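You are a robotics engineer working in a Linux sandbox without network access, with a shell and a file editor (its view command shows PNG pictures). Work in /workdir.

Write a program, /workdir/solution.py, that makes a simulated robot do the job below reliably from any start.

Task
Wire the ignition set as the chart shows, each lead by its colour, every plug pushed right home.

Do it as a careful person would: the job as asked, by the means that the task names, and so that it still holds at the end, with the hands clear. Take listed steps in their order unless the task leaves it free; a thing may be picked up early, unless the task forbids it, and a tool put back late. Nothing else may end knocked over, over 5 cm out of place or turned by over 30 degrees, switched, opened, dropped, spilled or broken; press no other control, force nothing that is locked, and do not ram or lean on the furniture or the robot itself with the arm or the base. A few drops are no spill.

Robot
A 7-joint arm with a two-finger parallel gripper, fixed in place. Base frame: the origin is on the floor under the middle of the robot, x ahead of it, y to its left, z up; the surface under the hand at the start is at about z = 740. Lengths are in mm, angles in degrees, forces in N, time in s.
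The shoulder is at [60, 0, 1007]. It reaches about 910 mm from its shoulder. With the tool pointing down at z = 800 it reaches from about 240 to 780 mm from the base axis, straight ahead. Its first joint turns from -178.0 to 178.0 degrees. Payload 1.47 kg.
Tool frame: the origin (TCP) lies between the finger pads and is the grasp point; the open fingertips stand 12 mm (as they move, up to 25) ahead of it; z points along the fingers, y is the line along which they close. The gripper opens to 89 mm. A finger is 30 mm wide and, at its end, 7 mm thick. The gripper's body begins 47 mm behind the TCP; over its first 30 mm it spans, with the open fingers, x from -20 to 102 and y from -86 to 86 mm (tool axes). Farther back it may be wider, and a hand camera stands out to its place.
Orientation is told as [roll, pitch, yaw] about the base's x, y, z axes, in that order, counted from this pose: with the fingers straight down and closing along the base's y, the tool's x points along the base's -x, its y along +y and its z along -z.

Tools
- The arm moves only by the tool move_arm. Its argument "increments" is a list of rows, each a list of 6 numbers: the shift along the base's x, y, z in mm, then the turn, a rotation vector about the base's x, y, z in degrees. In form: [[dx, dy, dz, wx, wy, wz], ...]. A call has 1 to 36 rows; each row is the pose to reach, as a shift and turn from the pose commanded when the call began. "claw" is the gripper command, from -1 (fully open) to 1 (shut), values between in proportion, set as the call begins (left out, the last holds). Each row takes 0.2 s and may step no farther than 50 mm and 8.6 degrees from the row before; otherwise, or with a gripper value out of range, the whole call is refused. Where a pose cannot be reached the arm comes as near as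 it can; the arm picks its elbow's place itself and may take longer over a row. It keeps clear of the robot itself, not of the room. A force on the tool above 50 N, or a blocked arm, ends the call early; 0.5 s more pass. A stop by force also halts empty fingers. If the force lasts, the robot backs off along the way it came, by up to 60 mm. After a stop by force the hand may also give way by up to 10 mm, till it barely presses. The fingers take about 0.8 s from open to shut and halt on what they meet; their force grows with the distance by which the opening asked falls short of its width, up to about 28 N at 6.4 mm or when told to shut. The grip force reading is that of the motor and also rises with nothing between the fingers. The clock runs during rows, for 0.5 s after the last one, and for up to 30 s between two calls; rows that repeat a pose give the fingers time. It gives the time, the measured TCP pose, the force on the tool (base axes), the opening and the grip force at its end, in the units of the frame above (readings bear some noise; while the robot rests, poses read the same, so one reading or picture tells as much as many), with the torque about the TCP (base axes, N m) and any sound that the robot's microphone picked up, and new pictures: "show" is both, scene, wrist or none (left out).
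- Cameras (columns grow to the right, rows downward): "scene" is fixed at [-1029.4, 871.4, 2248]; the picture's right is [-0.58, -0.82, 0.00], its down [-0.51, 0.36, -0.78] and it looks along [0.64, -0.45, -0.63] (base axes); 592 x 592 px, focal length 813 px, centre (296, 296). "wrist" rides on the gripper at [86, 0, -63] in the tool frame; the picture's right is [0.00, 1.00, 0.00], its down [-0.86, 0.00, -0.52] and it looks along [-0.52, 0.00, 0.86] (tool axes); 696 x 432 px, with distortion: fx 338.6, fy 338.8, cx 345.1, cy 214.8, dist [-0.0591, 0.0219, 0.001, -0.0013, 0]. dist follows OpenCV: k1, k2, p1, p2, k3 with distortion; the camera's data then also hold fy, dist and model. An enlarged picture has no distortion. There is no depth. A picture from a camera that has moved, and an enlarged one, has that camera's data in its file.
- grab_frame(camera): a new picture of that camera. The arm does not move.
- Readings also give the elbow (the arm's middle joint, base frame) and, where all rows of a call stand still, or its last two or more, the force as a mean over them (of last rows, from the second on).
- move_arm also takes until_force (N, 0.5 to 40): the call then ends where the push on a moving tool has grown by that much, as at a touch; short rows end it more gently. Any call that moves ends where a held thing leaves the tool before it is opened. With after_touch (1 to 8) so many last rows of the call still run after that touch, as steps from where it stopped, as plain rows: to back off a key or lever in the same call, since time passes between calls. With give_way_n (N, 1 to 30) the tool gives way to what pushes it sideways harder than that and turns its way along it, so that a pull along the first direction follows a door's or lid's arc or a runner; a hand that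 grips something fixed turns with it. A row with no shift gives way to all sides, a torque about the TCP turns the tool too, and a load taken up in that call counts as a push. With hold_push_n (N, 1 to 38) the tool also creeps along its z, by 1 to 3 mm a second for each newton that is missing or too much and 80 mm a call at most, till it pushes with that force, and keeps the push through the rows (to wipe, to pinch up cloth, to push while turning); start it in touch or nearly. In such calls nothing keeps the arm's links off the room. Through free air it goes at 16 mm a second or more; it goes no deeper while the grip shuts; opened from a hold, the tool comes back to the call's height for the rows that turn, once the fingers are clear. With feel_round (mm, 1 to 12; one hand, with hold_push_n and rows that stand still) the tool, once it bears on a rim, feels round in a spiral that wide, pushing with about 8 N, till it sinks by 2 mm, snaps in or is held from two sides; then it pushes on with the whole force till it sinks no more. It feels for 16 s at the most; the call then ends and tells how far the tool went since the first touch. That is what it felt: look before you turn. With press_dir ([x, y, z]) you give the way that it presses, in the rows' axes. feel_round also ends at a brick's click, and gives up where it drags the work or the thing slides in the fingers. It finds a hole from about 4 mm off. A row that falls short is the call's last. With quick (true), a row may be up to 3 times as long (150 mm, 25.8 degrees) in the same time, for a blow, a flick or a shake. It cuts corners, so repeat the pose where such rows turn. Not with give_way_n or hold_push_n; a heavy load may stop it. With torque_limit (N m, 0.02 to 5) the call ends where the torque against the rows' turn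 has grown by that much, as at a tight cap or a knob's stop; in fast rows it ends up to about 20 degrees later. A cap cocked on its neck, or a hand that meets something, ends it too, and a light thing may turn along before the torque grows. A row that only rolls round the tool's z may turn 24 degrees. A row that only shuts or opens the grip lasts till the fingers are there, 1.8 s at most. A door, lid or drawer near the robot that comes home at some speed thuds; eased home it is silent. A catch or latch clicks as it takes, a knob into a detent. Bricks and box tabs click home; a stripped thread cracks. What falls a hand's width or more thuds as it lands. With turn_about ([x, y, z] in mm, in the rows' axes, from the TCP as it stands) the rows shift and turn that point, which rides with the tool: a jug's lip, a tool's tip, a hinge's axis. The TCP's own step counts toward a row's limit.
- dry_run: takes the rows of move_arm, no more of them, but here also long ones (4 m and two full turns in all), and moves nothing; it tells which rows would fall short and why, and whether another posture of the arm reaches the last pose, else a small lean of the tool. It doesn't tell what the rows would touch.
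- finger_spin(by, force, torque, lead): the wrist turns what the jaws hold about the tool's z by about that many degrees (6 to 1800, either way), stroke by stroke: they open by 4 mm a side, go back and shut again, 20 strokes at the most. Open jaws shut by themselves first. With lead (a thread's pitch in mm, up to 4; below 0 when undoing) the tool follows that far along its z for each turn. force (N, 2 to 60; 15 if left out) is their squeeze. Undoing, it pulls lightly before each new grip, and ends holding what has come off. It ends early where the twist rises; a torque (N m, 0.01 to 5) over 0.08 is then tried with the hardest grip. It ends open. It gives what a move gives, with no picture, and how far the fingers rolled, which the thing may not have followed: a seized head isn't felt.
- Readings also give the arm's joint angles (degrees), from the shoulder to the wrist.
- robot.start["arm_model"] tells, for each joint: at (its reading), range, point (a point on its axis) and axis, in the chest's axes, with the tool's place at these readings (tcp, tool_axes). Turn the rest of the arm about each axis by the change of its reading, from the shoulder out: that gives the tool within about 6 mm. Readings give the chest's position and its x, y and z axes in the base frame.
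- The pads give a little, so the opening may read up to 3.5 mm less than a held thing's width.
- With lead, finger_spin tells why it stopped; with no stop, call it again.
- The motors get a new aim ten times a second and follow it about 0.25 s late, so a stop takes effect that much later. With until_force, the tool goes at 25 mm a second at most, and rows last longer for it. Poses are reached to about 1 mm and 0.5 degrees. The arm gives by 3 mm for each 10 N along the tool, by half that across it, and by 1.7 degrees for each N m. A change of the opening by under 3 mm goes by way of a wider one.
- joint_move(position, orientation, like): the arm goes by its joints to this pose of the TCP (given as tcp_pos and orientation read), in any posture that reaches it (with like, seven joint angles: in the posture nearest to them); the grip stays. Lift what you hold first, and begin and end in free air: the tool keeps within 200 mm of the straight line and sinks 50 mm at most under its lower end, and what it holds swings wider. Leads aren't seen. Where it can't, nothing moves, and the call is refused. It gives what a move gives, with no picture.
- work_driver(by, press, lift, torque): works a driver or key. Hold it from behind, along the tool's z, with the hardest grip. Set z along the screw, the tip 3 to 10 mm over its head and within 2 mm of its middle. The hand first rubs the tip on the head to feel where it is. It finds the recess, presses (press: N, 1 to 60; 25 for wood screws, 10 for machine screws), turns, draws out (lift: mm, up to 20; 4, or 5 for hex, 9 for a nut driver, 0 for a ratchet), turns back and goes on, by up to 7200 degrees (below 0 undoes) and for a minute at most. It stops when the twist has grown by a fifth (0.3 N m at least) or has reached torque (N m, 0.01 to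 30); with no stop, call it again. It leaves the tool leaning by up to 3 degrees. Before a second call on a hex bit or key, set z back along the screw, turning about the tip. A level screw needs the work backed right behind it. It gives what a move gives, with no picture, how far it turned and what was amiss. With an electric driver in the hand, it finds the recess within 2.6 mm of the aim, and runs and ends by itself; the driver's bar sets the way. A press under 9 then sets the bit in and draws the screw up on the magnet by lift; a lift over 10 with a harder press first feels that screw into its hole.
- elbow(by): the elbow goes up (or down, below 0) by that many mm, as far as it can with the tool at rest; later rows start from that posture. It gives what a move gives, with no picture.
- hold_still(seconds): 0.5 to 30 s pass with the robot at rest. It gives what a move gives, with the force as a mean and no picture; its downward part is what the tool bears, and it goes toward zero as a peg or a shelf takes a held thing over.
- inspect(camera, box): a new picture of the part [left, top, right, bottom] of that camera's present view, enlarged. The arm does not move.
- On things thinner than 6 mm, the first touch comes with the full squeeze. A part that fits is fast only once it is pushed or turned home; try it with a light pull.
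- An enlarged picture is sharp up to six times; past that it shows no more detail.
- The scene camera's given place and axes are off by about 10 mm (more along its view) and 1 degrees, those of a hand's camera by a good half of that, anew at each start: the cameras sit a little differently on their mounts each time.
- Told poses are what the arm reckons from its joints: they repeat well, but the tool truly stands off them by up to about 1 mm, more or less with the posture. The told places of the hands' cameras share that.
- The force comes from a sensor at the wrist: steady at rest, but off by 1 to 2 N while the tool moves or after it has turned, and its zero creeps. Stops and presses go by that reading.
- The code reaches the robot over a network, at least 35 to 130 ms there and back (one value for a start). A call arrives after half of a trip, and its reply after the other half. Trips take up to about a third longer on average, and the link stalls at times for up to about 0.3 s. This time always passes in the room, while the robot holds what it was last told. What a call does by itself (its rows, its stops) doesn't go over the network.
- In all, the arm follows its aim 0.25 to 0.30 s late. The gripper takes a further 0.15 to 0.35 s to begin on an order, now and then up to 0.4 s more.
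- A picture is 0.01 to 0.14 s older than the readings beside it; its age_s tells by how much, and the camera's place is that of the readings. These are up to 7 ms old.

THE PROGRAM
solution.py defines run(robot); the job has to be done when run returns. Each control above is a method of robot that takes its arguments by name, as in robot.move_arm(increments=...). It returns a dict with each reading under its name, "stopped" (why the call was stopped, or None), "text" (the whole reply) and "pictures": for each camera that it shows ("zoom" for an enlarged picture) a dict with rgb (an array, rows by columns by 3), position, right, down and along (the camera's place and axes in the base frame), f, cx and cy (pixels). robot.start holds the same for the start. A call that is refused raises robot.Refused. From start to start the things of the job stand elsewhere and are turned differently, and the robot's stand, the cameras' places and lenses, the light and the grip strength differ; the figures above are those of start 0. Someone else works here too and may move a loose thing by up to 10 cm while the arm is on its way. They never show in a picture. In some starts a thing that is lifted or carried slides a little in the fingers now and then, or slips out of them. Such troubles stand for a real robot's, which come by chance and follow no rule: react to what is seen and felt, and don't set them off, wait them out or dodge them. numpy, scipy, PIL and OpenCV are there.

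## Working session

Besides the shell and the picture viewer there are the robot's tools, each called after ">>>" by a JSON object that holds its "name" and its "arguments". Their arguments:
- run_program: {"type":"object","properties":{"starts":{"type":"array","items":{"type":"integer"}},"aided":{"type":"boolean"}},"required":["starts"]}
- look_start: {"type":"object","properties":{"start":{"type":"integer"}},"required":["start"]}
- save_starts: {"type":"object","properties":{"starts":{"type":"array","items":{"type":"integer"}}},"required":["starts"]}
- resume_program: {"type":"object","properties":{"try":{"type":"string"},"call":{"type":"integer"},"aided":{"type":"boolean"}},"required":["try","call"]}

Start 0 reads:
time_s: 0.0
tcp_pos: [459.9, 271.2, 1013.8]
orientation: [0.0, 0.0, 0.0]
wrist_force: [0.0, 0.0, 0.0]
moment: [0.0, 0.0, 0.0]
opening: 88.7
finger_force: 0.1
joint angles: [29.7, 1.1, 4.5, 107.9, -0.1, 71.0, -145.8]
elbow: [108.0, 32.1, 1299.0]
chest position: [0.1, -0.1, 1007.0]
chest axes: [[1.0, 0.0, 0.0], [0.0, 1.0, 0.0], [0.0, 0.0, 1.0]]
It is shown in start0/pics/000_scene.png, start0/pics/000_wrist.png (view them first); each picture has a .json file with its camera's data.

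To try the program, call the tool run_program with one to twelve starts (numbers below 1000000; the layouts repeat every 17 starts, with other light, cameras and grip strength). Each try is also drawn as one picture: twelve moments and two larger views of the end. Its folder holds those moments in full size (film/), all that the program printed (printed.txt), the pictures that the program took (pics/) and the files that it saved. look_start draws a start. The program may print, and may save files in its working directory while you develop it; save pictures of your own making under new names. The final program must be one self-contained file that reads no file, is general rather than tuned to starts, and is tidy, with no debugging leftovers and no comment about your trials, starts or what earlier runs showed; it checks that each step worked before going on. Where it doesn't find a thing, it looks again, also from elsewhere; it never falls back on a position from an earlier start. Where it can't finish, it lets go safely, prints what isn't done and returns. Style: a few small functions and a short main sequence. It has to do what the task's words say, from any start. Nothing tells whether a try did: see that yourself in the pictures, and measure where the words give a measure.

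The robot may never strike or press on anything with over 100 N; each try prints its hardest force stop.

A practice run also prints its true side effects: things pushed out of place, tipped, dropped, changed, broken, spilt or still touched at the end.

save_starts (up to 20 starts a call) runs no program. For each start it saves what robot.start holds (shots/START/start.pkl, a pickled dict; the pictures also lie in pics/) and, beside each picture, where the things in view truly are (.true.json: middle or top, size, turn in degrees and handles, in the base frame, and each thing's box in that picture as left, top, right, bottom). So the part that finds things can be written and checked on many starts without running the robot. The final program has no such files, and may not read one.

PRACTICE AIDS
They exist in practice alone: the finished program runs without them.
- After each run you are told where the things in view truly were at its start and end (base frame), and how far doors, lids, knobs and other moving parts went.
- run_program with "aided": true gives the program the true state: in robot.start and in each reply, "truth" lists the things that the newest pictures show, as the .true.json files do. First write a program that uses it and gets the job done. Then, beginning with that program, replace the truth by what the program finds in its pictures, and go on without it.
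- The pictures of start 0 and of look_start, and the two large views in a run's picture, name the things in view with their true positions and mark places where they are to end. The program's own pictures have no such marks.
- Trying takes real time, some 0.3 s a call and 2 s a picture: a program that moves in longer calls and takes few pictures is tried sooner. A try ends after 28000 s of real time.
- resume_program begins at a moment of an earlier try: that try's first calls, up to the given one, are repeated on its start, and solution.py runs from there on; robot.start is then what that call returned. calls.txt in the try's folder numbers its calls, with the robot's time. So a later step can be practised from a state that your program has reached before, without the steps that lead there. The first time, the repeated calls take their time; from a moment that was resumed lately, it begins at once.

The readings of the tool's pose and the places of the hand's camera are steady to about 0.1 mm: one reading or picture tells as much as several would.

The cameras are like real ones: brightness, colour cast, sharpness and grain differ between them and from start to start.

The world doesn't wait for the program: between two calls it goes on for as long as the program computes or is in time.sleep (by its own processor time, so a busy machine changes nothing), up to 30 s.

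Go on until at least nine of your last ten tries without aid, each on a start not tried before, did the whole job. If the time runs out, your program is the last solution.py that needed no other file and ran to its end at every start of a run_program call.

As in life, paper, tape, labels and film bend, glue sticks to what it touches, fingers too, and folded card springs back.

```bash
cd /workdir; ls -laR . | head -50; cat start0/pics/*.json; nproc; free -g
```

```text
.:
total 16
drwxr-xr-x  4 agent agent 4096 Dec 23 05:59 .
drwxr-xr-x 22 root  root  4096 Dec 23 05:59 ..
drwxr-xr-x  2 agent agent 4096 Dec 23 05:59 pics
drwxr-xr-x  3 agent agent 4096 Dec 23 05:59 start0

./pics:
total 8
drwxr-xr-x 2 agent agent 4096 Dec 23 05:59 .
drwxr-xr-x 4 agent agent 4096 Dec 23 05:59 ..

./start0:
total 12
drwxr-xr-x 3 agent agent 4096 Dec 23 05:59 .
drwxr-xr-x 4 agent agent 4096 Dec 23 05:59 ..
drwxr-xr-x 2 agent agent 4096 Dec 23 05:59 pics

./start0/pics:
total 896
drwxr-xr-x 2 agent agent   4096 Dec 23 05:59 .
drwxr-xr-x 3 agent agent   4096 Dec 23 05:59 ..
-rw-r--r-- 1 agent agent    199 Jan  1  1970 000_scene.json
-rw-r--r-- 1 agent agent 473967 Jan  1  1970 000_scene.png
-rw-r--r-- 1 agent agent    270 Jan  1  1970 000_wrist.json
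-rw-r--r-- 1 agent agent 424961 Jan  1  1970 000_wrist.png
{"position": [-1029.4, 871.4, 2248.0], "right": [-0.5762, -0.8173, 0.0], "down": [-0.5121, 0.3611, -0.7793], "along": [0.6369, -0.4491, -0.6266], "f": 813.3, "cx": 296.0, "cy": 296.0, "age_s": 0.072}{"position": [374.2, 270.4, 1075.8], "right": [0.0003, 1.0, -0.0004], "down": [0.8561, -0.0, 0.5168], "along": [0.5168, -0.0005, -0.8561], "f": 338.6, "cx": 345.1, "cy": 214.8, "fy": 338.8, "dist": [-0.0591, 0.0219, 0.001, -0.0013, 0], "model": "radial", "age_s": 0.029}2
               total        used        free      shared  buff/cache   available
Mem:               3           0           3           0           0           3
Swap:              0           0           0
```

View /workdir/start0/pics/000_scene.png

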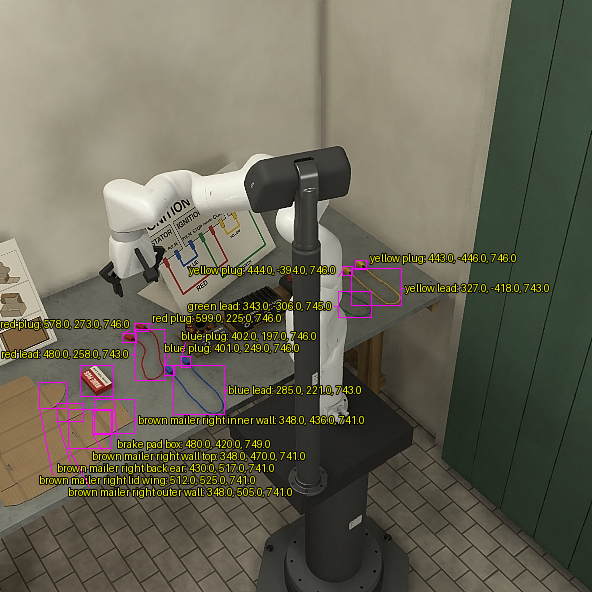

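View /workdir/start0/pics/000_wrist.png

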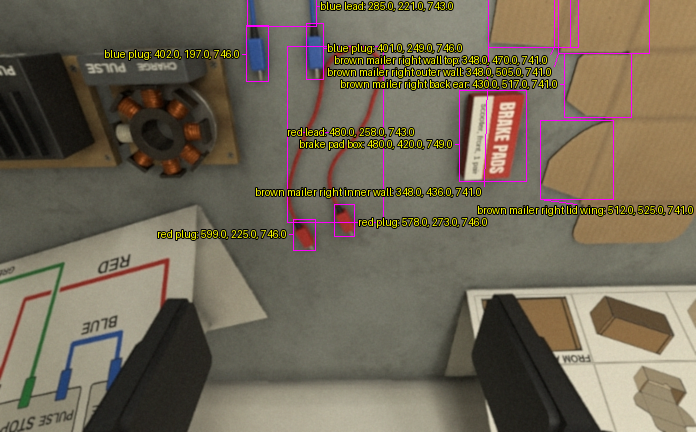

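>>> {"name": "save_starts", "arguments": {"starts": [0,1,2,3,4,5,6,7,8,9,10,11,12,13,14,15,16]}}

```text
shots/0: start.pkl, pics/000_scene.true.json, pics/000_wrist.true.json
shots/1: start.pkl, pics/000_scene.true.json, pics/000_wrist.true.json
shots/2: start.pkl, pics/000_scene.true.json, pics/000_wrist.true.json
shots/3: start.pkl, pics/000_scene.true.json, pics/000_wrist.true.json
shots/4: start.pkl, pics/000_scene.true.json, pics/000_wrist.true.json
shots/5: start.pkl, pics/000_scene.true.json, pics/000_wrist.true.json
shots/6: start.pkl, pics/000_scene.true.json, pics/000_wrist.true.json
shots/7: start.pkl, pics/000_scene.true.json, pics/000_wrist.true.json
shots/8: start.pkl, pics/000_scene.true.json, pics/000_wrist.true.json
shots/9: start.pkl, pics/000_scene.true.json, pics/000_wrist.true.json
shots/10: start.pkl, pics/000_scene.true.json, pics/000_wrist.true.json
shots/11: start.pkl, pics/000_scene.true.json, pics/000_wrist.true.json
shots/12: start.pkl, pics/000_scene.true.json, pics/000_wrist.true.json
shots/13: start.pkl, pics/000_scene.true.json, pics/000_wrist.true.json
shots/14: start.pkl, pics/000_scene.true.json, pics/000_wrist.true.json
shots/15: start.pkl, pics/000_scene.true.json, pics/000_wrist.true.json
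shots/16: start.pkl, pics/000_scene.true.json, pics/000_wrist.true.json
```

>>> {"name": "look_start", "arguments": {"start": 1}}

```text
time_s: 0.0
tcp_pos: [370.9, 123.4, 1084.2]
orientation: [-0.2, 0.1, 0.3]
wrist_force: [0.0, 0.0, 0.0]
moment: [0.0, 0.0, 0.0]
opening: 88.8
finger_force: 0.0
joint angles: [70.0, -35.8, -34.1, 122.9, -19.3, 88.2, -138.4]
elbow: [41.0, -138.1, 1269.9]
chest position: [0.2, 0.1, 1007.0]
chest axes: [[1.0, -0.0002, 0.0], [0.0002, 1.0, 0.0], [0.0, 0.0, 1.0]]
pictures: runs/002_start1/pics/000_scene.png, runs/002_start1/pics/000_wrist.png
```

```bash
cd /workdir; ls -R shots/0 runs; cat shots/0/pics/*.true.json; python3 -c "
import pickle
s=pickle.load(open('shots/0/start.pkl','rb'))
for k,v in s.items():
    if k=='pictures':
        for c,p in v.items(): print(c,{a:(b if a!='rgb' else b.shape) for a,b in p.items()})
    else: print(k,repr(v))
"
```

```text
runs:
002_start1

runs/002_start1:
pics

runs/002_start1/pics:
000_scene.json
000_scene.png
000_wrist.json
000_wrist.png

shots/0:
pics
start.pkl

shots/0/pics:
000_scene.json
000_scene.png
000_scene.true.json
000_wrist.json
000_wrist.png
000_wrist.true.json
{"time_s": 0.0, "things": [{"name": "red lead", "centre": [480.0, 258.0, 743.0], "corners": [[410.0, 307.0, 742.0], [402.0, 272.0, 742.0], [580.0, 217.0, 746.0], [559.0, 265.0, 746.0]], "top_z": 746.0, "box": [135, 329, 164, 380]}, {"name": "red plug", "centre": [578.0, 273.0, 746.0], "size": [13.0, 13.0, 46.0], "yaw": -67.0, "tilt": 90, "foot_top_z": [740.0, 753.0], "box": [122, 333, 136, 342]}, {"name": "red plug", "centre": [599.0, 225.0, 746.0], "size": [13.0, 13.0, 46.0], "yaw": -67.0, "tilt": 90, "foot_top_z": [740.0, 753.0], "box": [134, 323, 148, 331]}, {"name": "blue lead", "centre": [285.0, 221.0, 743.0], "corners": [[381.0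, 248.0, 746.0], [202.0, 235.0, 742.0], [203.0, 206.0, 742.0], [381.0, 196.0, 746.0]], "top_z": 746.0, "box": [173, 365, 224, 414]}, {"name": "blue plug", "centre": [401.0, 249.0, 746.0], "size": [13.0, 13.0, 46.0], "yaw": -89.0, "tilt": 90, "foot_top_z": [740.0, 753.0], "box": [164, 365, 174, 375]}, {"name": "blue plug", "centre": [402.0, 197.0, 746.0], "size": [13.0, 13.0, 46.0], "yaw": -89.0, "tilt": 90, "foot_top_z": [740.0, 753.0], "box": [181, 356, 190, 367]}, {"name": "yellow lead", "centre": [327.0, -418.0, 743.0], "corners": [[251.0, -395.0, 742.0], [252.0, -436.0, 742.0], [423.0, -446.0, 746.0], [423.0, -394.0, 746.0]], "top_z": 746.0, "box": [351, 268, 401, 305]}, {"name": "yellow plug", "centre": [444.0, -394.0, 746.0], "size": [13.0, 13.0, 46.0], "yaw": -91.0, "tilt": 90, "foot_top_z": [740.0, 753.0], "box": [342, 266, 352, 275]}, {"name": "yellow plug", "centre": [443.0, -446.0, 746.0], "size": [13.0, 13.0, 46.0], "yaw": -91.0, "tilt": 90, "foot_top_z": [740.0, 753.0], "box": [355, 260, 366, 269]}, {"name": "green lead", "centre": [343.0, -306.0, 745.0], "corners": [[470.0, -313.0, 746.0], [264.0, -290.0, 742.0], [268.0, -337.0, 742.0], [470.0, -313.0, 746.0]], "top_z": 765.0, "box": [338, 291, 371, 317]}, {"name": "brake pad box", "centre": [480.0, 420.0, 749.0], "size": [85.0, 48.0, 18.0], "yaw": 3.0, "tilt": 0, "foot_top_z": [740.0, 758.0], "box": [80, 365, 113, 396]}, {"name": "brown mailer right inner wall", "centre": [348.0, 436.0, 741.0], "handles": [[348.0, 413.0, 741.0]], "moves": "turns", "axis": [-1.0, 0.0, 0.0], "pivot": [348.0, 467.0, 741.0], "now": -0.0, "shut_open": [90.0, 0.0], "box": [94, 399, 134, 433]}, {"name": "brown mailer right wall top", "centre": [348.0, 470.0, 741.0], "moves": "turns", "axis": [-1.0, 0.0, 0.0], "pivot": [348.0, 474.0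, 741.0], "now": -0.0, "shut_open": [90.0, 0.0], "box": [92, 410, 112, 434]}, {"name": "brown mailer right back ear", "centre": [430.0, 517.0, 741.0], "handles": [[426.0, 501.0, 741.0]], "moves": "turns", "axis": [-1.0, 0.0, 0.0], "pivot": [432.0, 540.0, 741.0], "now": 0.0, "shut_open": [90.0, 0.0], "box": [57, 403, 83, 421]}, {"name": "brown mailer right lid wing", "centre": [512.0, 525.0, 741.0], "handles": [[522.0, 502.0, 741.0]], "moves": "turns", "axis": [-1.0, 0.0, 0.0], "pivot": [511.0, 548.0, 741.0], "now": 0.0, "shut_open": [90.0, 0.0], "box": [39, 382, 66, 408]}, {"name": "brown mailer right outer wall", "centre": [348.0, 505.0, 741.0], "moves": "turns", "axis": [-1.0, 0.0, 0.0], "pivot": [348.0, 537.0, 741.0], "now": -0.0, "shut_open": [90.0, 0.0], "box": [68, 409, 111, 448]}]}{"time_s": 0.0, "things": [{"name": "red lead", "centre": [480.0, 258.0, 743.0], "corners": [[410.0, 307.0, 742.0], [402.0, 272.0, 742.0], [580.0, 217.0, 746.0], [559.0, 265.0, 746.0]], "top_z": 746.0, "box": [287, 46, 383, 222]}, {"name": "red plug", "centre": [578.0, 273.0, 746.0], "size": [13.0, 13.0, 46.0], "yaw": -67.0, "tilt": 90, "foot_top_z": [740.0, 753.0], "box": [334, 204, 354, 236]}, {"name": "red plug", "centre": [599.0, 225.0, 746.0], "size": [13.0, 13.0, 46.0], "yaw": -67.0, "tilt": 90, "foot_top_z": [740.0, 753.0], "box": [293, 219, 315, 250]}, {"name": "blue lead", "centre": [285.0, 221.0, 743.0], "corners": [[381.0, 248.0, 746.0], [202.0, 235.0, 742.0], [203.0, 206.0, 742.0], [381.0, 196.0, 746.0]], "top_z": 746.0, "box": [247, -10, 316, 26]}, {"name": "blue plug", "centre": [401.0, 249.0, 746.0], "size": [13.0, 13.0, 46.0], "yaw": -89.0, "tilt": 90, "foot_top_z": [740.0, 753.0], "box": [306, 23, 323, 79]}, {"name": "blue plug", "centre": [402.0, 197.0, 746.0], "size":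 [13.0, 13.0, 46.0], "yaw": -89.0, "tilt": 90, "foot_top_z": [740.0, 753.0], "box": [246, 25, 268, 81]}, {"name": "yellow lead", "centre": [327.0, -418.0, 743.0], "corners": [[251.0, -395.0, 742.0], [252.0, -436.0, 742.0], [423.0, -446.0, 746.0], [423.0, -394.0, 746.0]], "top_z": 746.0}, {"name": "yellow plug", "centre": [444.0, -394.0, 746.0], "size": [13.0, 13.0, 46.0], "yaw": -91.0, "tilt": 90, "foot_top_z": [740.0, 753.0]}, {"name": "yellow plug", "centre": [443.0, -446.0, 746.0], "size": [13.0, 13.0, 46.0], "yaw": -91.0, "tilt": 90, "foot_top_z": [740.0, 753.0]}, {"name": "green lead", "centre": [343.0, -306.0, 745.0], "corners": [[470.0, -313.0, 746.0], [264.0, -290.0, 742.0], [268.0, -337.0, 742.0], [470.0, -313.0, 746.0]], "top_z": 765.0}, {"name": "brake pad box", "centre": [480.0, 420.0, 749.0], "size": [85.0, 48.0, 18.0], "yaw": 3.0, "tilt": 0, "foot_top_z": [740.0, 758.0], "box": [459, 90, 526, 181]}, {"name": "brown mailer right inner wall", "centre": [348.0, 436.0, 741.0], "handles": [[348.0, 413.0, 741.0]], "moves": "turns", "axis": [-1.0, 0.0, 0.0], "pivot": [348.0, 467.0, 741.0], "now": -0.0, "shut_open": [90.0, 0.0], "box": [488, -9, 570, 47]}, {"name": "brown mailer right wall top", "centre": [348.0, 470.0, 741.0], "moves": "turns", "axis": [-1.0, 0.0, 0.0], "pivot": [348.0, 474.0, 741.0], "now": -0.0, "shut_open": [90.0, 0.0], "box": [554, -7, 578, 47]}, {"name": "brown mailer right back ear", "centre": [430.0, 517.0, 741.0], "handles": [[426.0, 501.0, 741.0]], "moves": "turns", "axis": [-1.0, 0.0, 0.0], "pivot": [432.0, 540.0, 741.0], "now": 0.0, "shut_open": [90.0, 0.0], "box": [564, 53, 631, 117]}, {"name": "brown mailer right lid wing", "centre": [512.0, 525.0, 741.0], "handles": [[522.0, 502.0, 741.0]], "moves": "turns", "axis": [-1.0, 0.0, 0.0],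 "pivot": [511.0, 548.0, 741.0], "now": 0.0, "shut_open": [90.0, 0.0], "box": [540, 120, 613, 199]}, {"name": "brown mailer right outer wall", "centre": [348.0, 505.0, 741.0], "moves": "turns", "axis": [-1.0, 0.0, 0.0], "pivot": [348.0, 537.0, 741.0], "now": -0.0, "shut_open": [90.0, 0.0], "box": [558, -7, 649, 53]}]}stopped None
text 'time_s: 0.0\ntcp_pos: [459.9, 271.2, 1013.8]\norientation: [0.0, 0.0, 0.0]\nwrist_force: [0.0, 0.0, 0.0]\nmoment: [0.0, 0.0, 0.0]\nopening: 88.7\nfinger_force: 0.1\njoint angles: [29.7, 1.1, 4.5, 107.9, -0.1, 71.0, -145.8]\nelbow: [108.0, 32.1, 1299.0]\nchest position: [0.1, -0.1, 1007.0]\nchest axes: [[1.0, 0.0, 0.0], [0.0, 1.0, 0.0], [0.0, 0.0, 1.0]]'
time_s 0.0
tcp_pos [459.9, 271.2, 1013.8]
orientation [0.0, 0.0, 0.0]
wrist_force [0.0, 0.0, 0.0]
moment [0.0, 0.0, 0.0]
opening 88.7
finger_force 0.1
joint angles [29.7, 1.1, 4.5, 107.9, -0.1, 71.0, -145.8]
elbow [108.0, 32.1, 1299.0]
chest position [0.1, -0.1, 1007.0]
chest axes [[1.0, 0.0, 0.0], [0.0, 1.0, 0.0], [0.0, 0.0, 1.0]]
scene {'position': array([-1029.4,   871.4,  2248. ]), 'right': array([-0.5762, -0.8173,  0.    ]), 'down': array([-0.5121,  0.3611, -0.7793]), 'along': array([ 0.6369, -0.4491, -0.6266]), 'f': 813.3, 'cx': 296.0, 'cy': 296.0, 'age_s': 0.072, 'rgb': (592, 592, 3)}
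wrist {'position': array([ 374.2,  270.4, 1075.8]), 'right': array([ 3.e-04,  1.e+00, -4.e-04]), 'down': array([ 0.8561, -0.    ,  0.5168]), 'along': array([ 5.168e-01, -5.000e-04, -8.561e-01]), 'f': 338.6, 'cx': 345.1, 'cy': 214.8, 'fy': 338.8, 'dist': array([-0.0591,  0.0219,  0.001 , -0.0013,  0.    ]), 'model': 'radial', 'age_s': 0.029, 'rgb': (432, 696, 3)}
arm_model {'at': [29.68, 1.12, 4.52, 107.9, -0.09, 70.96, -145.76], 'range': [[-175.0, 175.0], [-116.0, 118.0], [-175.0, 175.0], [-3.0, 181.0], [-175.0, 175.0], [-95.0, 178.0], [-175.0, 175.0]], 'point': [[60.0, 0.0, 0.0], [60.0, 0.0, 0.0], [65.0, 2.8, 292.9], [108.4, 32.3, 291.9], [397.1, 228.6, 253.6], [397.1, 228.6, 253.6], [459.9, 271.4, 156.6]], 'axis': [[0.0, 0.0, 1.0], [-0.4952, 0.8688, 0.0], [0.017, 0.0097, 0.9998], [-0.5621, 0.8271, 0.0015], [0.7817, 0.5318, -0.3259], [-0.5625, 0.8268, 0.0], [0.0004, 0.0002, -1.0]], 'slides': [False, False, False, False, False, False, False], 'tcp': [460.0, 271.4, 6.8], 'tool_axes': [[-1.0, 0.0001, -0.0004], [0.0001, 1.0, 0.0002], [0.0004, 0.0002, -1.0]]}
```

View /workdir/runs/002_start1/pics/000_scene.png

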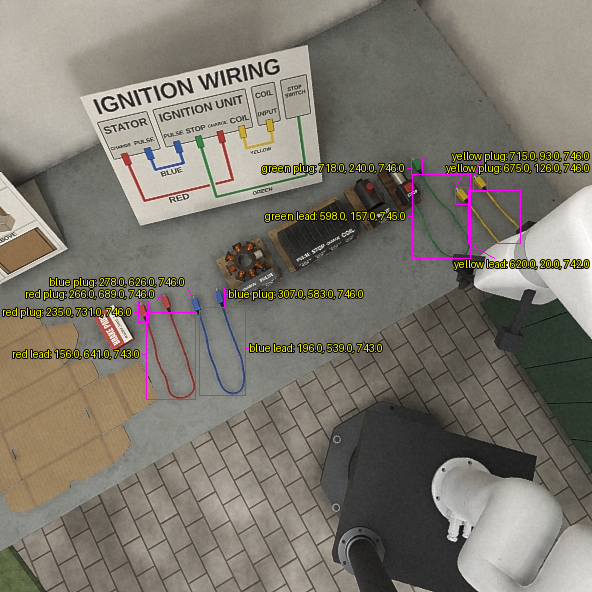

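View /workdir/runs/002_start1/pics/000_wrist.png

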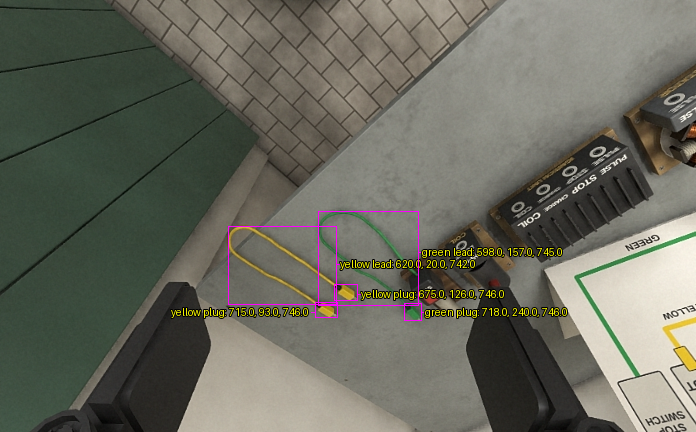

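```bash
cd /workdir; mkdir -p v; python3 -c "
from PIL import Image
for k,ids in enumerate([range(0,6),range(6,12),range(12,17)]):
    W=Image.new('RGB',(592*3,592*2))
    for j,i in enumerate(ids):
        W.paste(Image.open(f'shots/{i}/pics/000_scene.png'),(592*(j%3),592*(j//3)))
    W.save(f'v/scene{k}.png')
    W=Image.new('RGB',(696*2,432*3))
    for j,i in enumerate(ids):
        W.paste(Image.open(f'shots/{i}/pics/000_wrist.png'),(696*(j%2),432*(j//2)))
    W.save(f'v/wrist{k}.png')
"
python3 -c "
import pickle,json
for i in range(17):
    s=pickle.load(open(f'shots/{i}/start.pkl','rb'))
    print(i,s['tcp_pos'],s['orientation'],s['joint angles'],s['pictures']['scene']['position'],s['pictures']['scene']['f'],s['pictures']['wrist']['f'],s['pictures']['wrist']['dist'])
    T={}
    for c in ['scene','wrist']:
        for t in json.load(open(f'shots/{i}/pics/000_{c}.true.json'))['things']:
            if 'mailer' in t['name']: continue
            T[(t['name'],tuple(t['centre']))]=t
    print('   ',[(k[0],[int(x) for x in k[1]],t.get('yaw')) for k,t in T.items() if 'lead' not in k[0]])
"
```

```text
0 [459.9, 271.2, 1013.8] [0.0, 0.0, 0.0] [29.7, 1.1, 4.5, 107.9, -0.1, 71.0, -145.8] [-1029.4   871.4  2248. ] 813.3 338.6 [-0.0591  0.0219  0.001  -0.0013  0.    ]
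    [('red plug', [578, 273, 746], -67.0), ('red plug', [599, 225, 746], -67.0), ('blue plug', [401, 249, 746], -89.0), ('blue plug', [402, 197, 746], -89.0), ('yellow plug', [444, -394, 746], -91.0), ('yellow plug', [443, -446, 746], -91.0), ('brake pad box', [480, 420, 749], 3.0)]
1 [370.9, 123.4, 1084.2] [-0.2, 0.1, 0.3] [70.0, -35.8, -34.1, 122.9, -19.3, 88.2, -138.4] [ 132.1  359.  1806.8] 501.3 338.6 [-0.0591  0.0219  0.001  -0.0013  0.    ]
    [('red plug', [235, 731, 746], -54.0), ('red plug', [266, 689, 746], -54.0), ('blue plug', [278, 626, 746], -56.0), ('blue plug', [307, 583, 746], -56.0), ('yellow plug', [675, 126, 746], -40.0), ('yellow plug', [715, 93, 746], -40.0), ('green plug', [718, 240, 746], -50.0)]
2 [222.5, -319.5, 1079.5] [0.0, -0.1, 0.0] [-62.0, -23.4, -0.9, 121.3, -0.3, 82.0, 117.3] [ 144.    40.1 1798.3] 472.2 338.6 [-0.0591  0.0219  0.001  -0.0013  0.    ]
    [('red plug', [634, 224, 746], -94.0), ('red plug', [630, 173, 746], -94.0), ('blue plug', [423, 138, 746], -113.0), ('blue plug', [403, 91, 746], -113.0), ('yellow plug', [422, -479, 746], -80.0), ('yellow plug', [431, -530, 746], -80.0), ('green plug', [502, -379, 746], -86.0)]
3 [517.8, 16.4, 1038.1] [0.0, 0.1, 0.0] [93.5, -30.3, -74.8, 108.1, -29.4, 82.0, -154.4] [  52.5  506.4 1610.4] 528.7 338.6 [-0.0591  0.0219  0.001  -0.0013  0.    ]
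    [('red plug', [647, 355, 746], -79.0), ('red plug', [657, 304, 746], -79.0), ('blue plug', [422, 328, 746], -67.0), ('blue plug', [442, 280, 747], -67.0), ('yellow plug', [464, -282, 746], -110.0), ('yellow plug', [446, -331, 746], -110.0), ('green plug', [549, -273, 746], -97.0), ('wiring chart', [702, -2, 873], -93.0)]
4 [296.9, -406.9, 1012.5] [0.0, 0.0, 0.0] [-59.8, -1.2, 0.0, 110.8, 0.0, 70.4, 120.3] [ 334.3   67.7 1816.6] 479.9 338.6 [-0.0591  0.0219  0.001  -0.0013  0.    ]
    [('red plug', [785, -126, 746], -163.0), ('red plug', [736, -141, 746], -163.0), ('blue plug', [586, -27, 746], -114.0), ('blue plug', [565, -74, 746], -114.0), ('yellow plug', [268, -623, 746], -129.0), ('yellow plug', [235, -663, 746], -129.0), ('green plug', [225, -527, 746], -137.0), ('wiring chart', [596, -420, 873], -143.0)]
5 [375.8, 137.5, 1033.8] [0.0, 0.1, -0.1] [73.5, -35.6, -38.5, 130.0, -21.5, 80.0, -135.4] [-379.4  653.5 1480.4] 573.0 338.6 [-0.0591  0.0219  0.001  -0.0013  0.    ]
    [('red plug', [240, 796, 746], -72.0), ('red plug', [256, 746, 746], -72.0), ('blue plug', [99, 610, 746], -56.0), ('blue plug', [128, 567, 746], -56.0), ('yellow plug', [561, 118, 746], -43.0), ('yellow plug', [600, 83, 746], -43.0), ('green plug', [567, 226, 746], -38.0)]
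6 [380.9, 89.3, 1112.3] [-0.1, 0.1, 0.0] [69.6, -37.0, -36.0, 117.7, -20.7, 93.5, -141.9] [ 209.1  103.2 1826.1] 477.6 338.6 [-0.0591  0.0219  0.001  -0.0013  0.    ]
    [('red plug', [105, 668, 746], -13.0), ('red plug', [156, 657, 746], -11.0), ('blue plug', [167, 566, 747], -52.0), ('blue plug', [201, 526, 746], -50.0), ('yellow plug', [654, 114, 746], -8.0), ('yellow plug', [706, 106, 746], -8.0), ('green plug', [622, 213, 746], -48.0)]
7 [451.9, 100.1, 1037.4] [0.0, 0.0, 0.0] [55.9, -18.4, -36.1, 120.2, -11.1, 75.1, -155.9] [-361.1  686.9 1519.1] 567.5 338.6 [-0.0591  0.0219  0.001  -0.0013  0.    ]
    [('red plug', [-10, 721, 746], -35.0), ('red plug', [32, 691, 746], -35.0), ('blue plug', [219, 751, 746], -63.0), ('blue plug', [243, 705, 746], -63.0), ('yellow plug', [650, 322, 746], -31.0), ('yellow plug', [695, 295, 746], -31.0), ('green plug', [581, 343, 746], -46.0)]
8 [400.9, -54.0, 1113.0] [0.0, 0.0, 0.0] [-88.4, -49.5, 46.5, 114.2, 34.4, 102.2, 134.2] [-365.2  373.8 1357.4] 641.3 338.6 [-0.0591  0.0219  0.001  -0.0013  0.    ]
    [('red plug', [206, 552, 746], -61.0), ('red plug', [231, 508, 746], -63.0), ('blue plug', [306, 566, 746], -70.0), ('blue plug', [323, 516, 746], -69.0), ('yellow plug', [723, 17, 746], -31.0), ('yellow plug', [767, -10, 746], -31.0), ('green plug', [734, 110, 746], -52.0)]
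9 [107.1, 347.6, 1078.1] [0.0, 0.0, 0.0] [82.0, -24.8, 0.2, 122.7, 0.1, 82.1, -97.8] [ 290.5  -37.7 2136.5] 741.2 338.6 [-0.0591  0.0219  0.001  -0.0013  0.    ]
    [('red plug', [235, 731, 746], -71.0), ('red plug', [252, 682, 746], -71.0), ('blue plug', [218, 536, 746], -20.0), ('blue plug', [267, 518, 746], -20.0), ('yellow plug', [749, 252, 746], -53.0), ('yellow plug', [780, 211, 746], -53.0), ('green plug', [701, 185, 746], -46.0)]
10 [41.4, 464.8, 1095.1] [0.0, 0.0, -0.1] [90.0, -2.4, 2.3, 98.6, 0.1, 83.8, -87.7] [ 269.5   55.7 1834.4] 507.6 338.6 [-0.0591  0.0219  0.001  -0.0013  0.    ]
    [('red plug', [201, 707, 746], -23.0), ('red plug', [248, 687, 746], -23.0), ('blue plug', [293, 673, 746], -35.0), ('blue plug', [335, 643, 746], -35.0), ('yellow plug', [682, 119, 746], -19.0), ('yellow plug', [732, 102, 746], -19.0), ('green plug', [663, 190, 746], -39.0), ('brake pad box', [113, 707, 749], 48.0)]
11 [424.2, -185.7, 1034.9] [0.0, 0.0, 0.0] [-44.2, -14.1, 15.4, 119.9, 3.8, 73.7, 149.7] [ 104.8 1040.1 2215.2] 813.3 338.6 [-0.0591  0.0219  0.001  -0.0013  0.    ]
    [('red plug', [504, 425, 746], -78.0), ('red plug', [527, 376, 746], -79.0), ('blue plug', [529, 296, 746], -108.0), ('blue plug', [471, 256, 746], -101.0), ('yellow plug', [783, -249, 746], -128.0), ('yellow plug', [751, -290, 746], -128.0), ('green plug', [624, -216, 746], -88.0)]
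12 [379.2, 97.1, 1086.8] [0.0, 0.0, 0.0] [68.0, -37.2, -35.6, 122.6, -20.6, 89.1, -141.3] [-187.7  354.1 1614.1] 581.9 338.6 [-0.0591  0.0219  0.001  -0.0013  0.    ]
    [('red plug', [135, 559, 746], -21.0), ('red plug', [184, 541, 746], -21.0), ('blue plug', [267, 521, 746], -39.0), ('blue plug', [308, 489, 746], -39.0), ('yellow plug', [842, 233, 746], -60.0), ('yellow plug', [868, 188, 746], -60.0), ('green plug', [762, 188, 746], -50.0)]
13 [404.8, -168.4, 1086.5] [-0.1, -0.1, 0.0] [-37.6, -18.7, 9.5, 116.0, 3.0, 82.4, 151.1] [ 323.3  -27.2 1818.2] 477.0 338.6 [-0.0591  0.0219  0.001  -0.0013  0.    ]
    [('red plug', [624, 346, 746], -66.0), ('red plug', [645, 299, 746], -66.0), ('blue plug', [636, 230, 746], -60.0), ('blue plug', [663, 185, 746], -60.0), ('yellow plug', [693, -379, 746], -89.0), ('yellow plug', [694, -431, 746], -89.0), ('green plug', [622, -311, 746], -86.0)]
14 [393.9, 242.6, 1106.9] [0.0, 0.0, 0.0] [44.2, -12.4, -7.1, 106.9, -1.5, 85.3, -142.6] [ 455.8 -146.4 2108.2] 712.8 338.6 [-0.0591  0.0219  0.001  -0.0013  0.    ]
    [('red plug', [346, 709, 746], -43.0), ('red plug', [384, 673, 746], -43.0), ('blue plug', [319, 610, 747], -11.0), ('blue plug', [370, 599, 746], -11.0), ('yellow plug', [725, 137, 746], -55.0), ('yellow plug', [755, 94, 746], -55.0), ('green plug', [750, 234, 746], -52.0)]
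15 [384.4, 370.7, 1081.2] [0.0, 0.0, 0.0] [48.6, 2.8, 0.3, 94.9, 0.0, 82.3, -131.1] [-582.8  610.  1778.2] 778.5 338.6 [-0.0591  0.0219  0.001  -0.0013  0.    ]
    [('red plug', [207, 781, 746], -29.0), ('red plug', [252, 756, 746], -29.0), ('blue plug', [248, 656, 746], -18.0), ('blue plug', [298, 641, 746], -18.0), ('yellow plug', [636, 123, 746], -45.0), ('yellow plug', [673, 86, 746], -45.0), ('green plug', [626, 214, 746], -40.0), ('wiring chart', [606, 534, 873], -48.0)]
16 [407.6, 200.6, 1009.8] [0.0, 0.0, 0.0] [68.5, -17.9, -34.2, 124.7, -10.6, 70.5, -140.8] [-417.   569.8 1408.6] 577.5 338.6 [-0.0591  0.0219  0.001  -0.0013  0.    ]
    [('red plug', [200, 723, 746], -37.0), ('red plug', [241, 691, 746], -36.0), ('blue plug', [156, 620, 747], -69.0), ('blue plug', [170, 563, 747], -67.0), ('yellow plug', [630, 362, 746], -36.0), ('yellow plug', [672, 331, 746], -37.0), ('green plug', [595, 276, 746], -51.0), ('wiring chart', [482, 578, 873], -37.0)]
```

View /workdir/v/scene0.png

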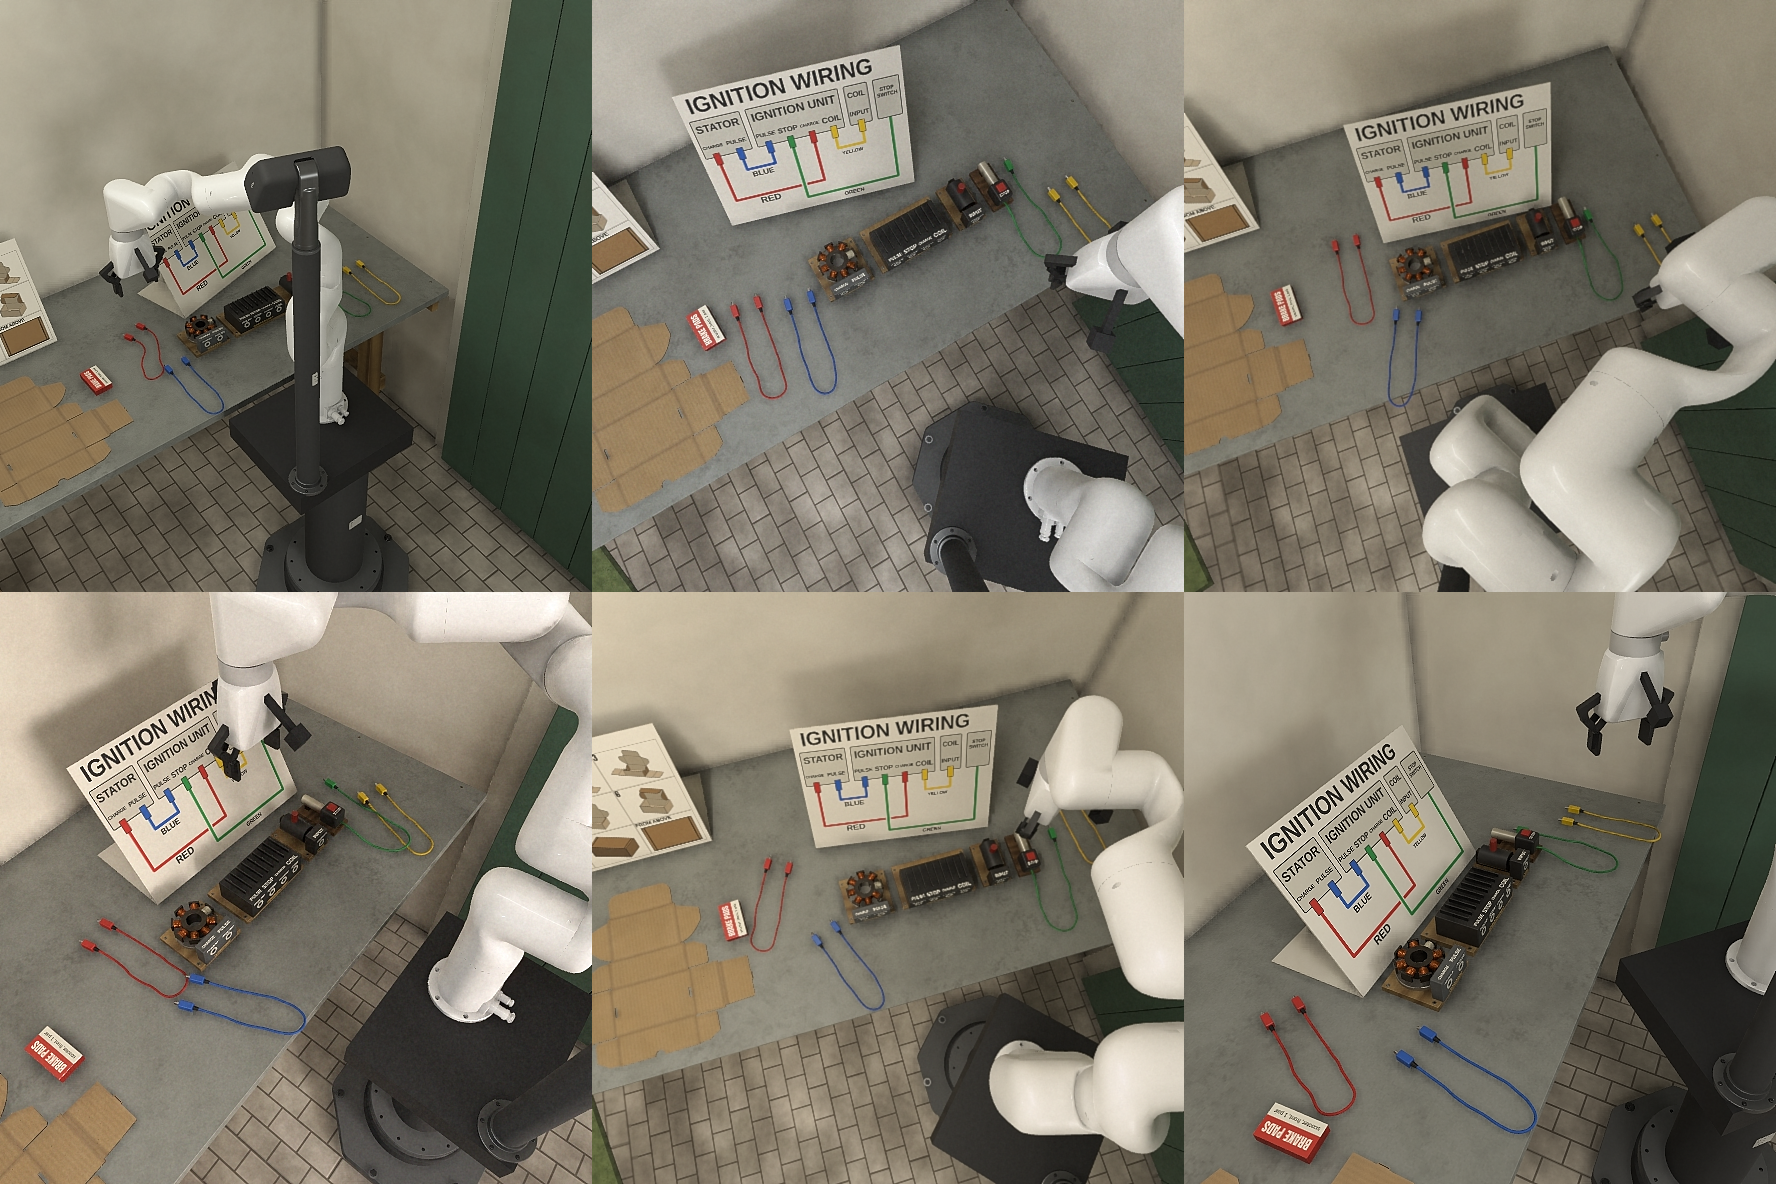

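View /workdir/v/scene1.png

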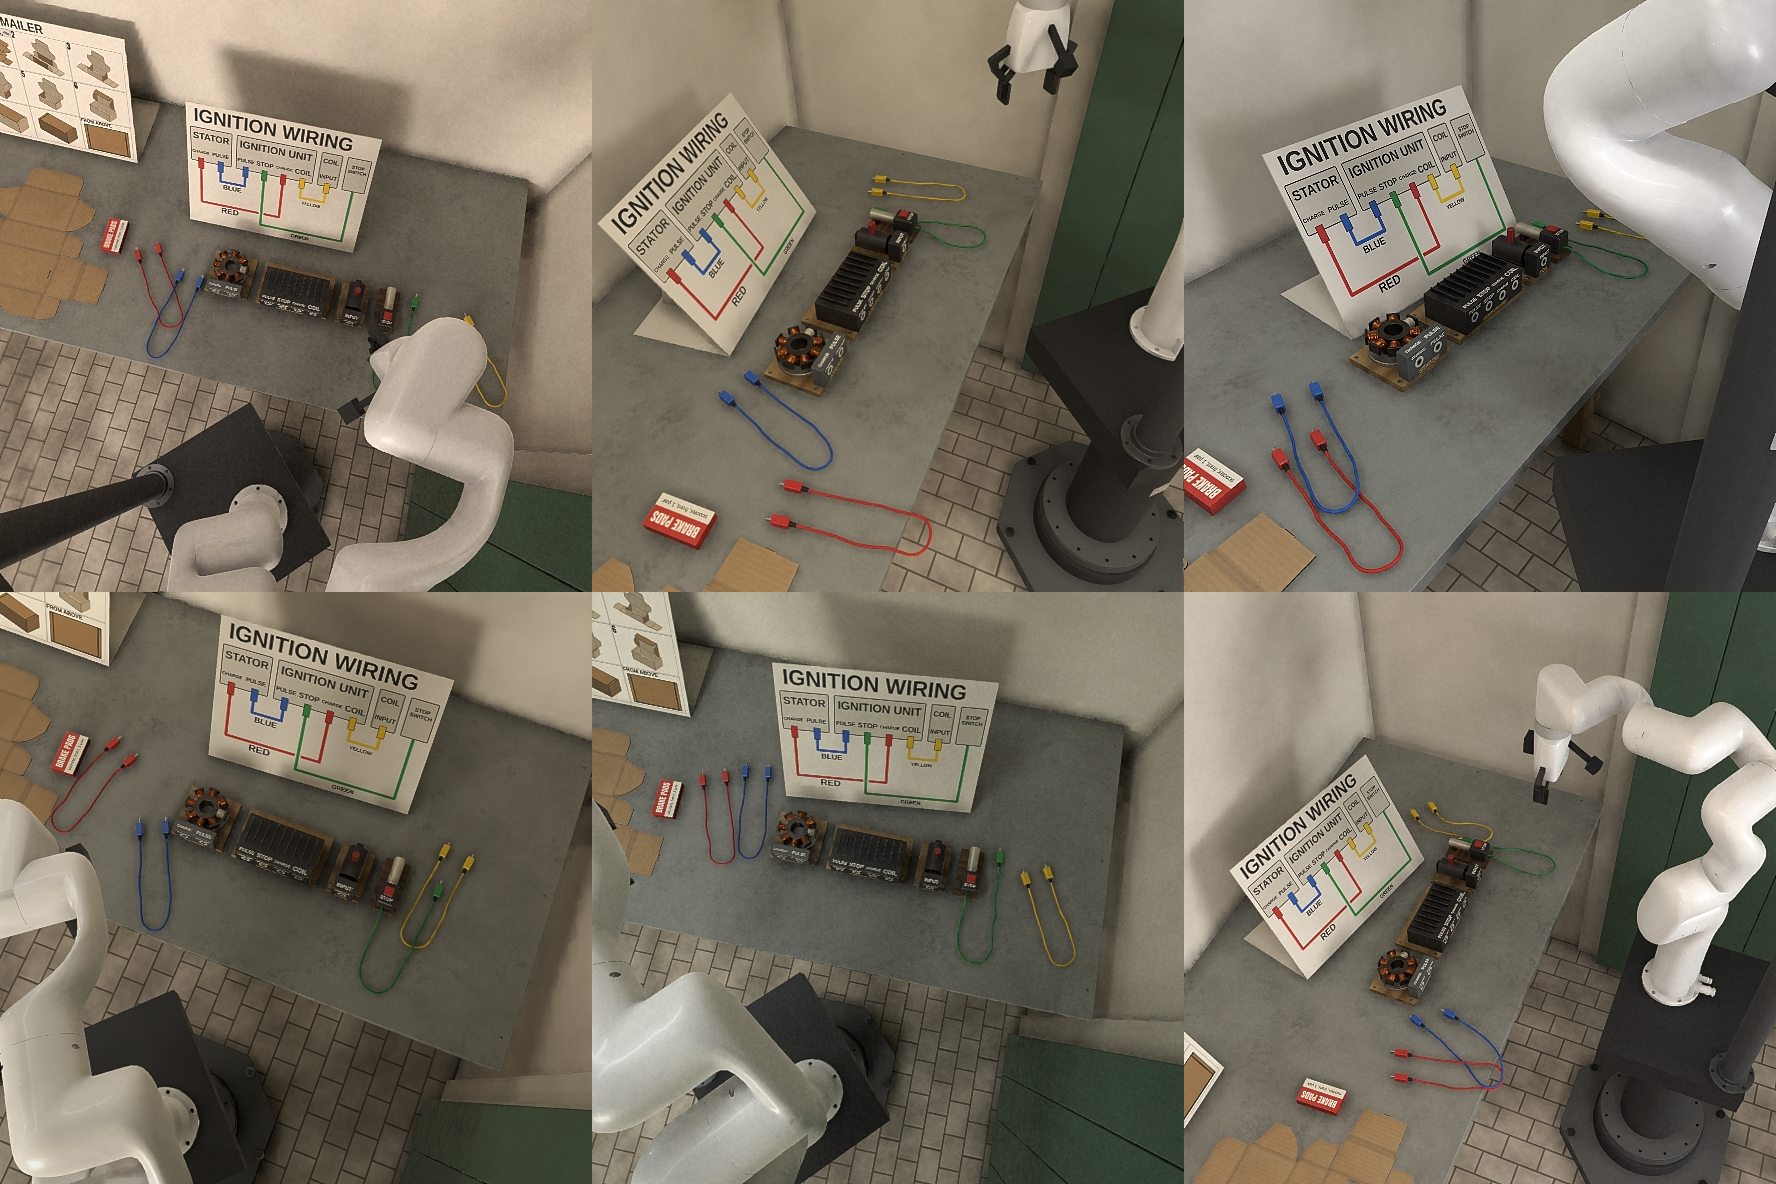

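View /workdir/v/scene2.png

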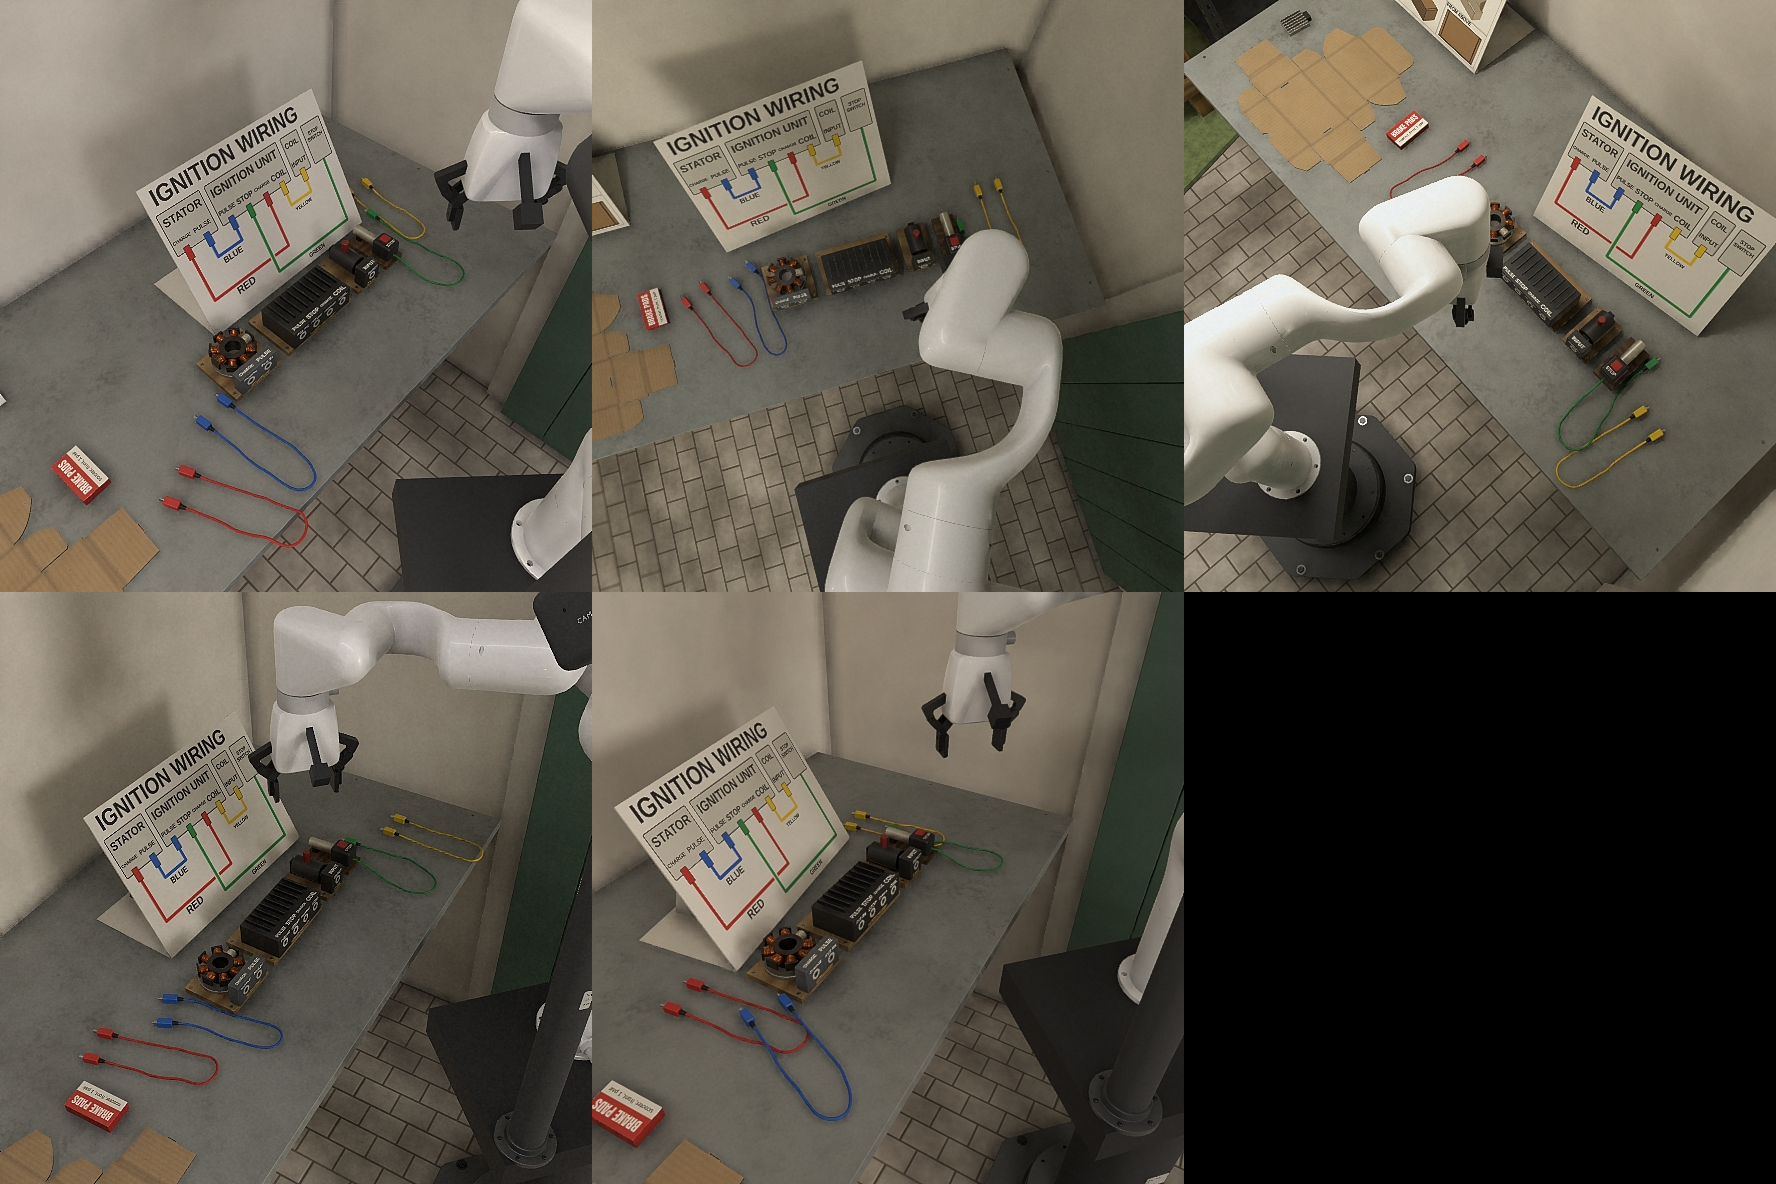

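```bash
cd /workdir; cat > solution.py <<'EOF'
import numpy as np, pickle
from scipy.spatial.transform import Rotation as Rot
R0=np.diag([-1.,1,-1])
def rot(o): return Rot.from_euler('xyz',o,degrees=True)
class A:
    def __init__(s,robot):
        s.r=robot; s.last=robot.start; s.p=np.array(s.last['tcp_pos'],float); s.R=rot(s.last['orientation'])
    def go(s,p,o,step=40,**k):
        p=np.array(p,float); R=rot(o); d=p-s.p; w=(R*s.R.inv()).as_rotvec(degrees=True)
        n=int(max(1,np.ceil(np.linalg.norm(d)/step),np.ceil(np.linalg.norm(w)/8)))
        rows=[list(np.r_[d,w]*(i+1)/n) for i in range(n)]
        rows+= [rows[-1]]
        s.last=s.r.move_arm(increments=rows,**k); s.p=p; s.R=R
        print(s.last['text'])
        return s.last
def run(robot):
    a=A(robot); out=[]
    def shot(p,o,**k):
        r=a.go(p,o,show='wrist',**k); out.append(r); return r
    shot([450,0,1000],[0,0,0])
    shot([420,0,900],[0,0,0])
    shot([420,0,830],[0,0,0])
    out.append(robot.inspect(camera='wrist',box=[200,100,500,290]))
    shot([420,0,830],[0,-25,0])
    out.append(robot.inspect(camera='wrist',box=[200,100,500,290]))
    shot([420,150,830],[0,-25,0])
    shot([420,-150,830],[0,-25,0])
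    shot([420,-150,900],[0,0,0])
    shot([464,-282,830],[0,0,-20],claw=0)
    shot([464,-282,790],[0,0,-20],claw=1)
    shot([464,-282,790],[0,0,-20],claw=0.3)
    out.append(robot.inspect(camera='wrist',box=[250,100,450,300]))
    shot([464,-282,900],[0,0,-20],claw=0.3)
    pickle.dump(out,open('out.pkl','wb'))
    print(out[0].get('truth'))
EOF
```

```text
(no output)
```

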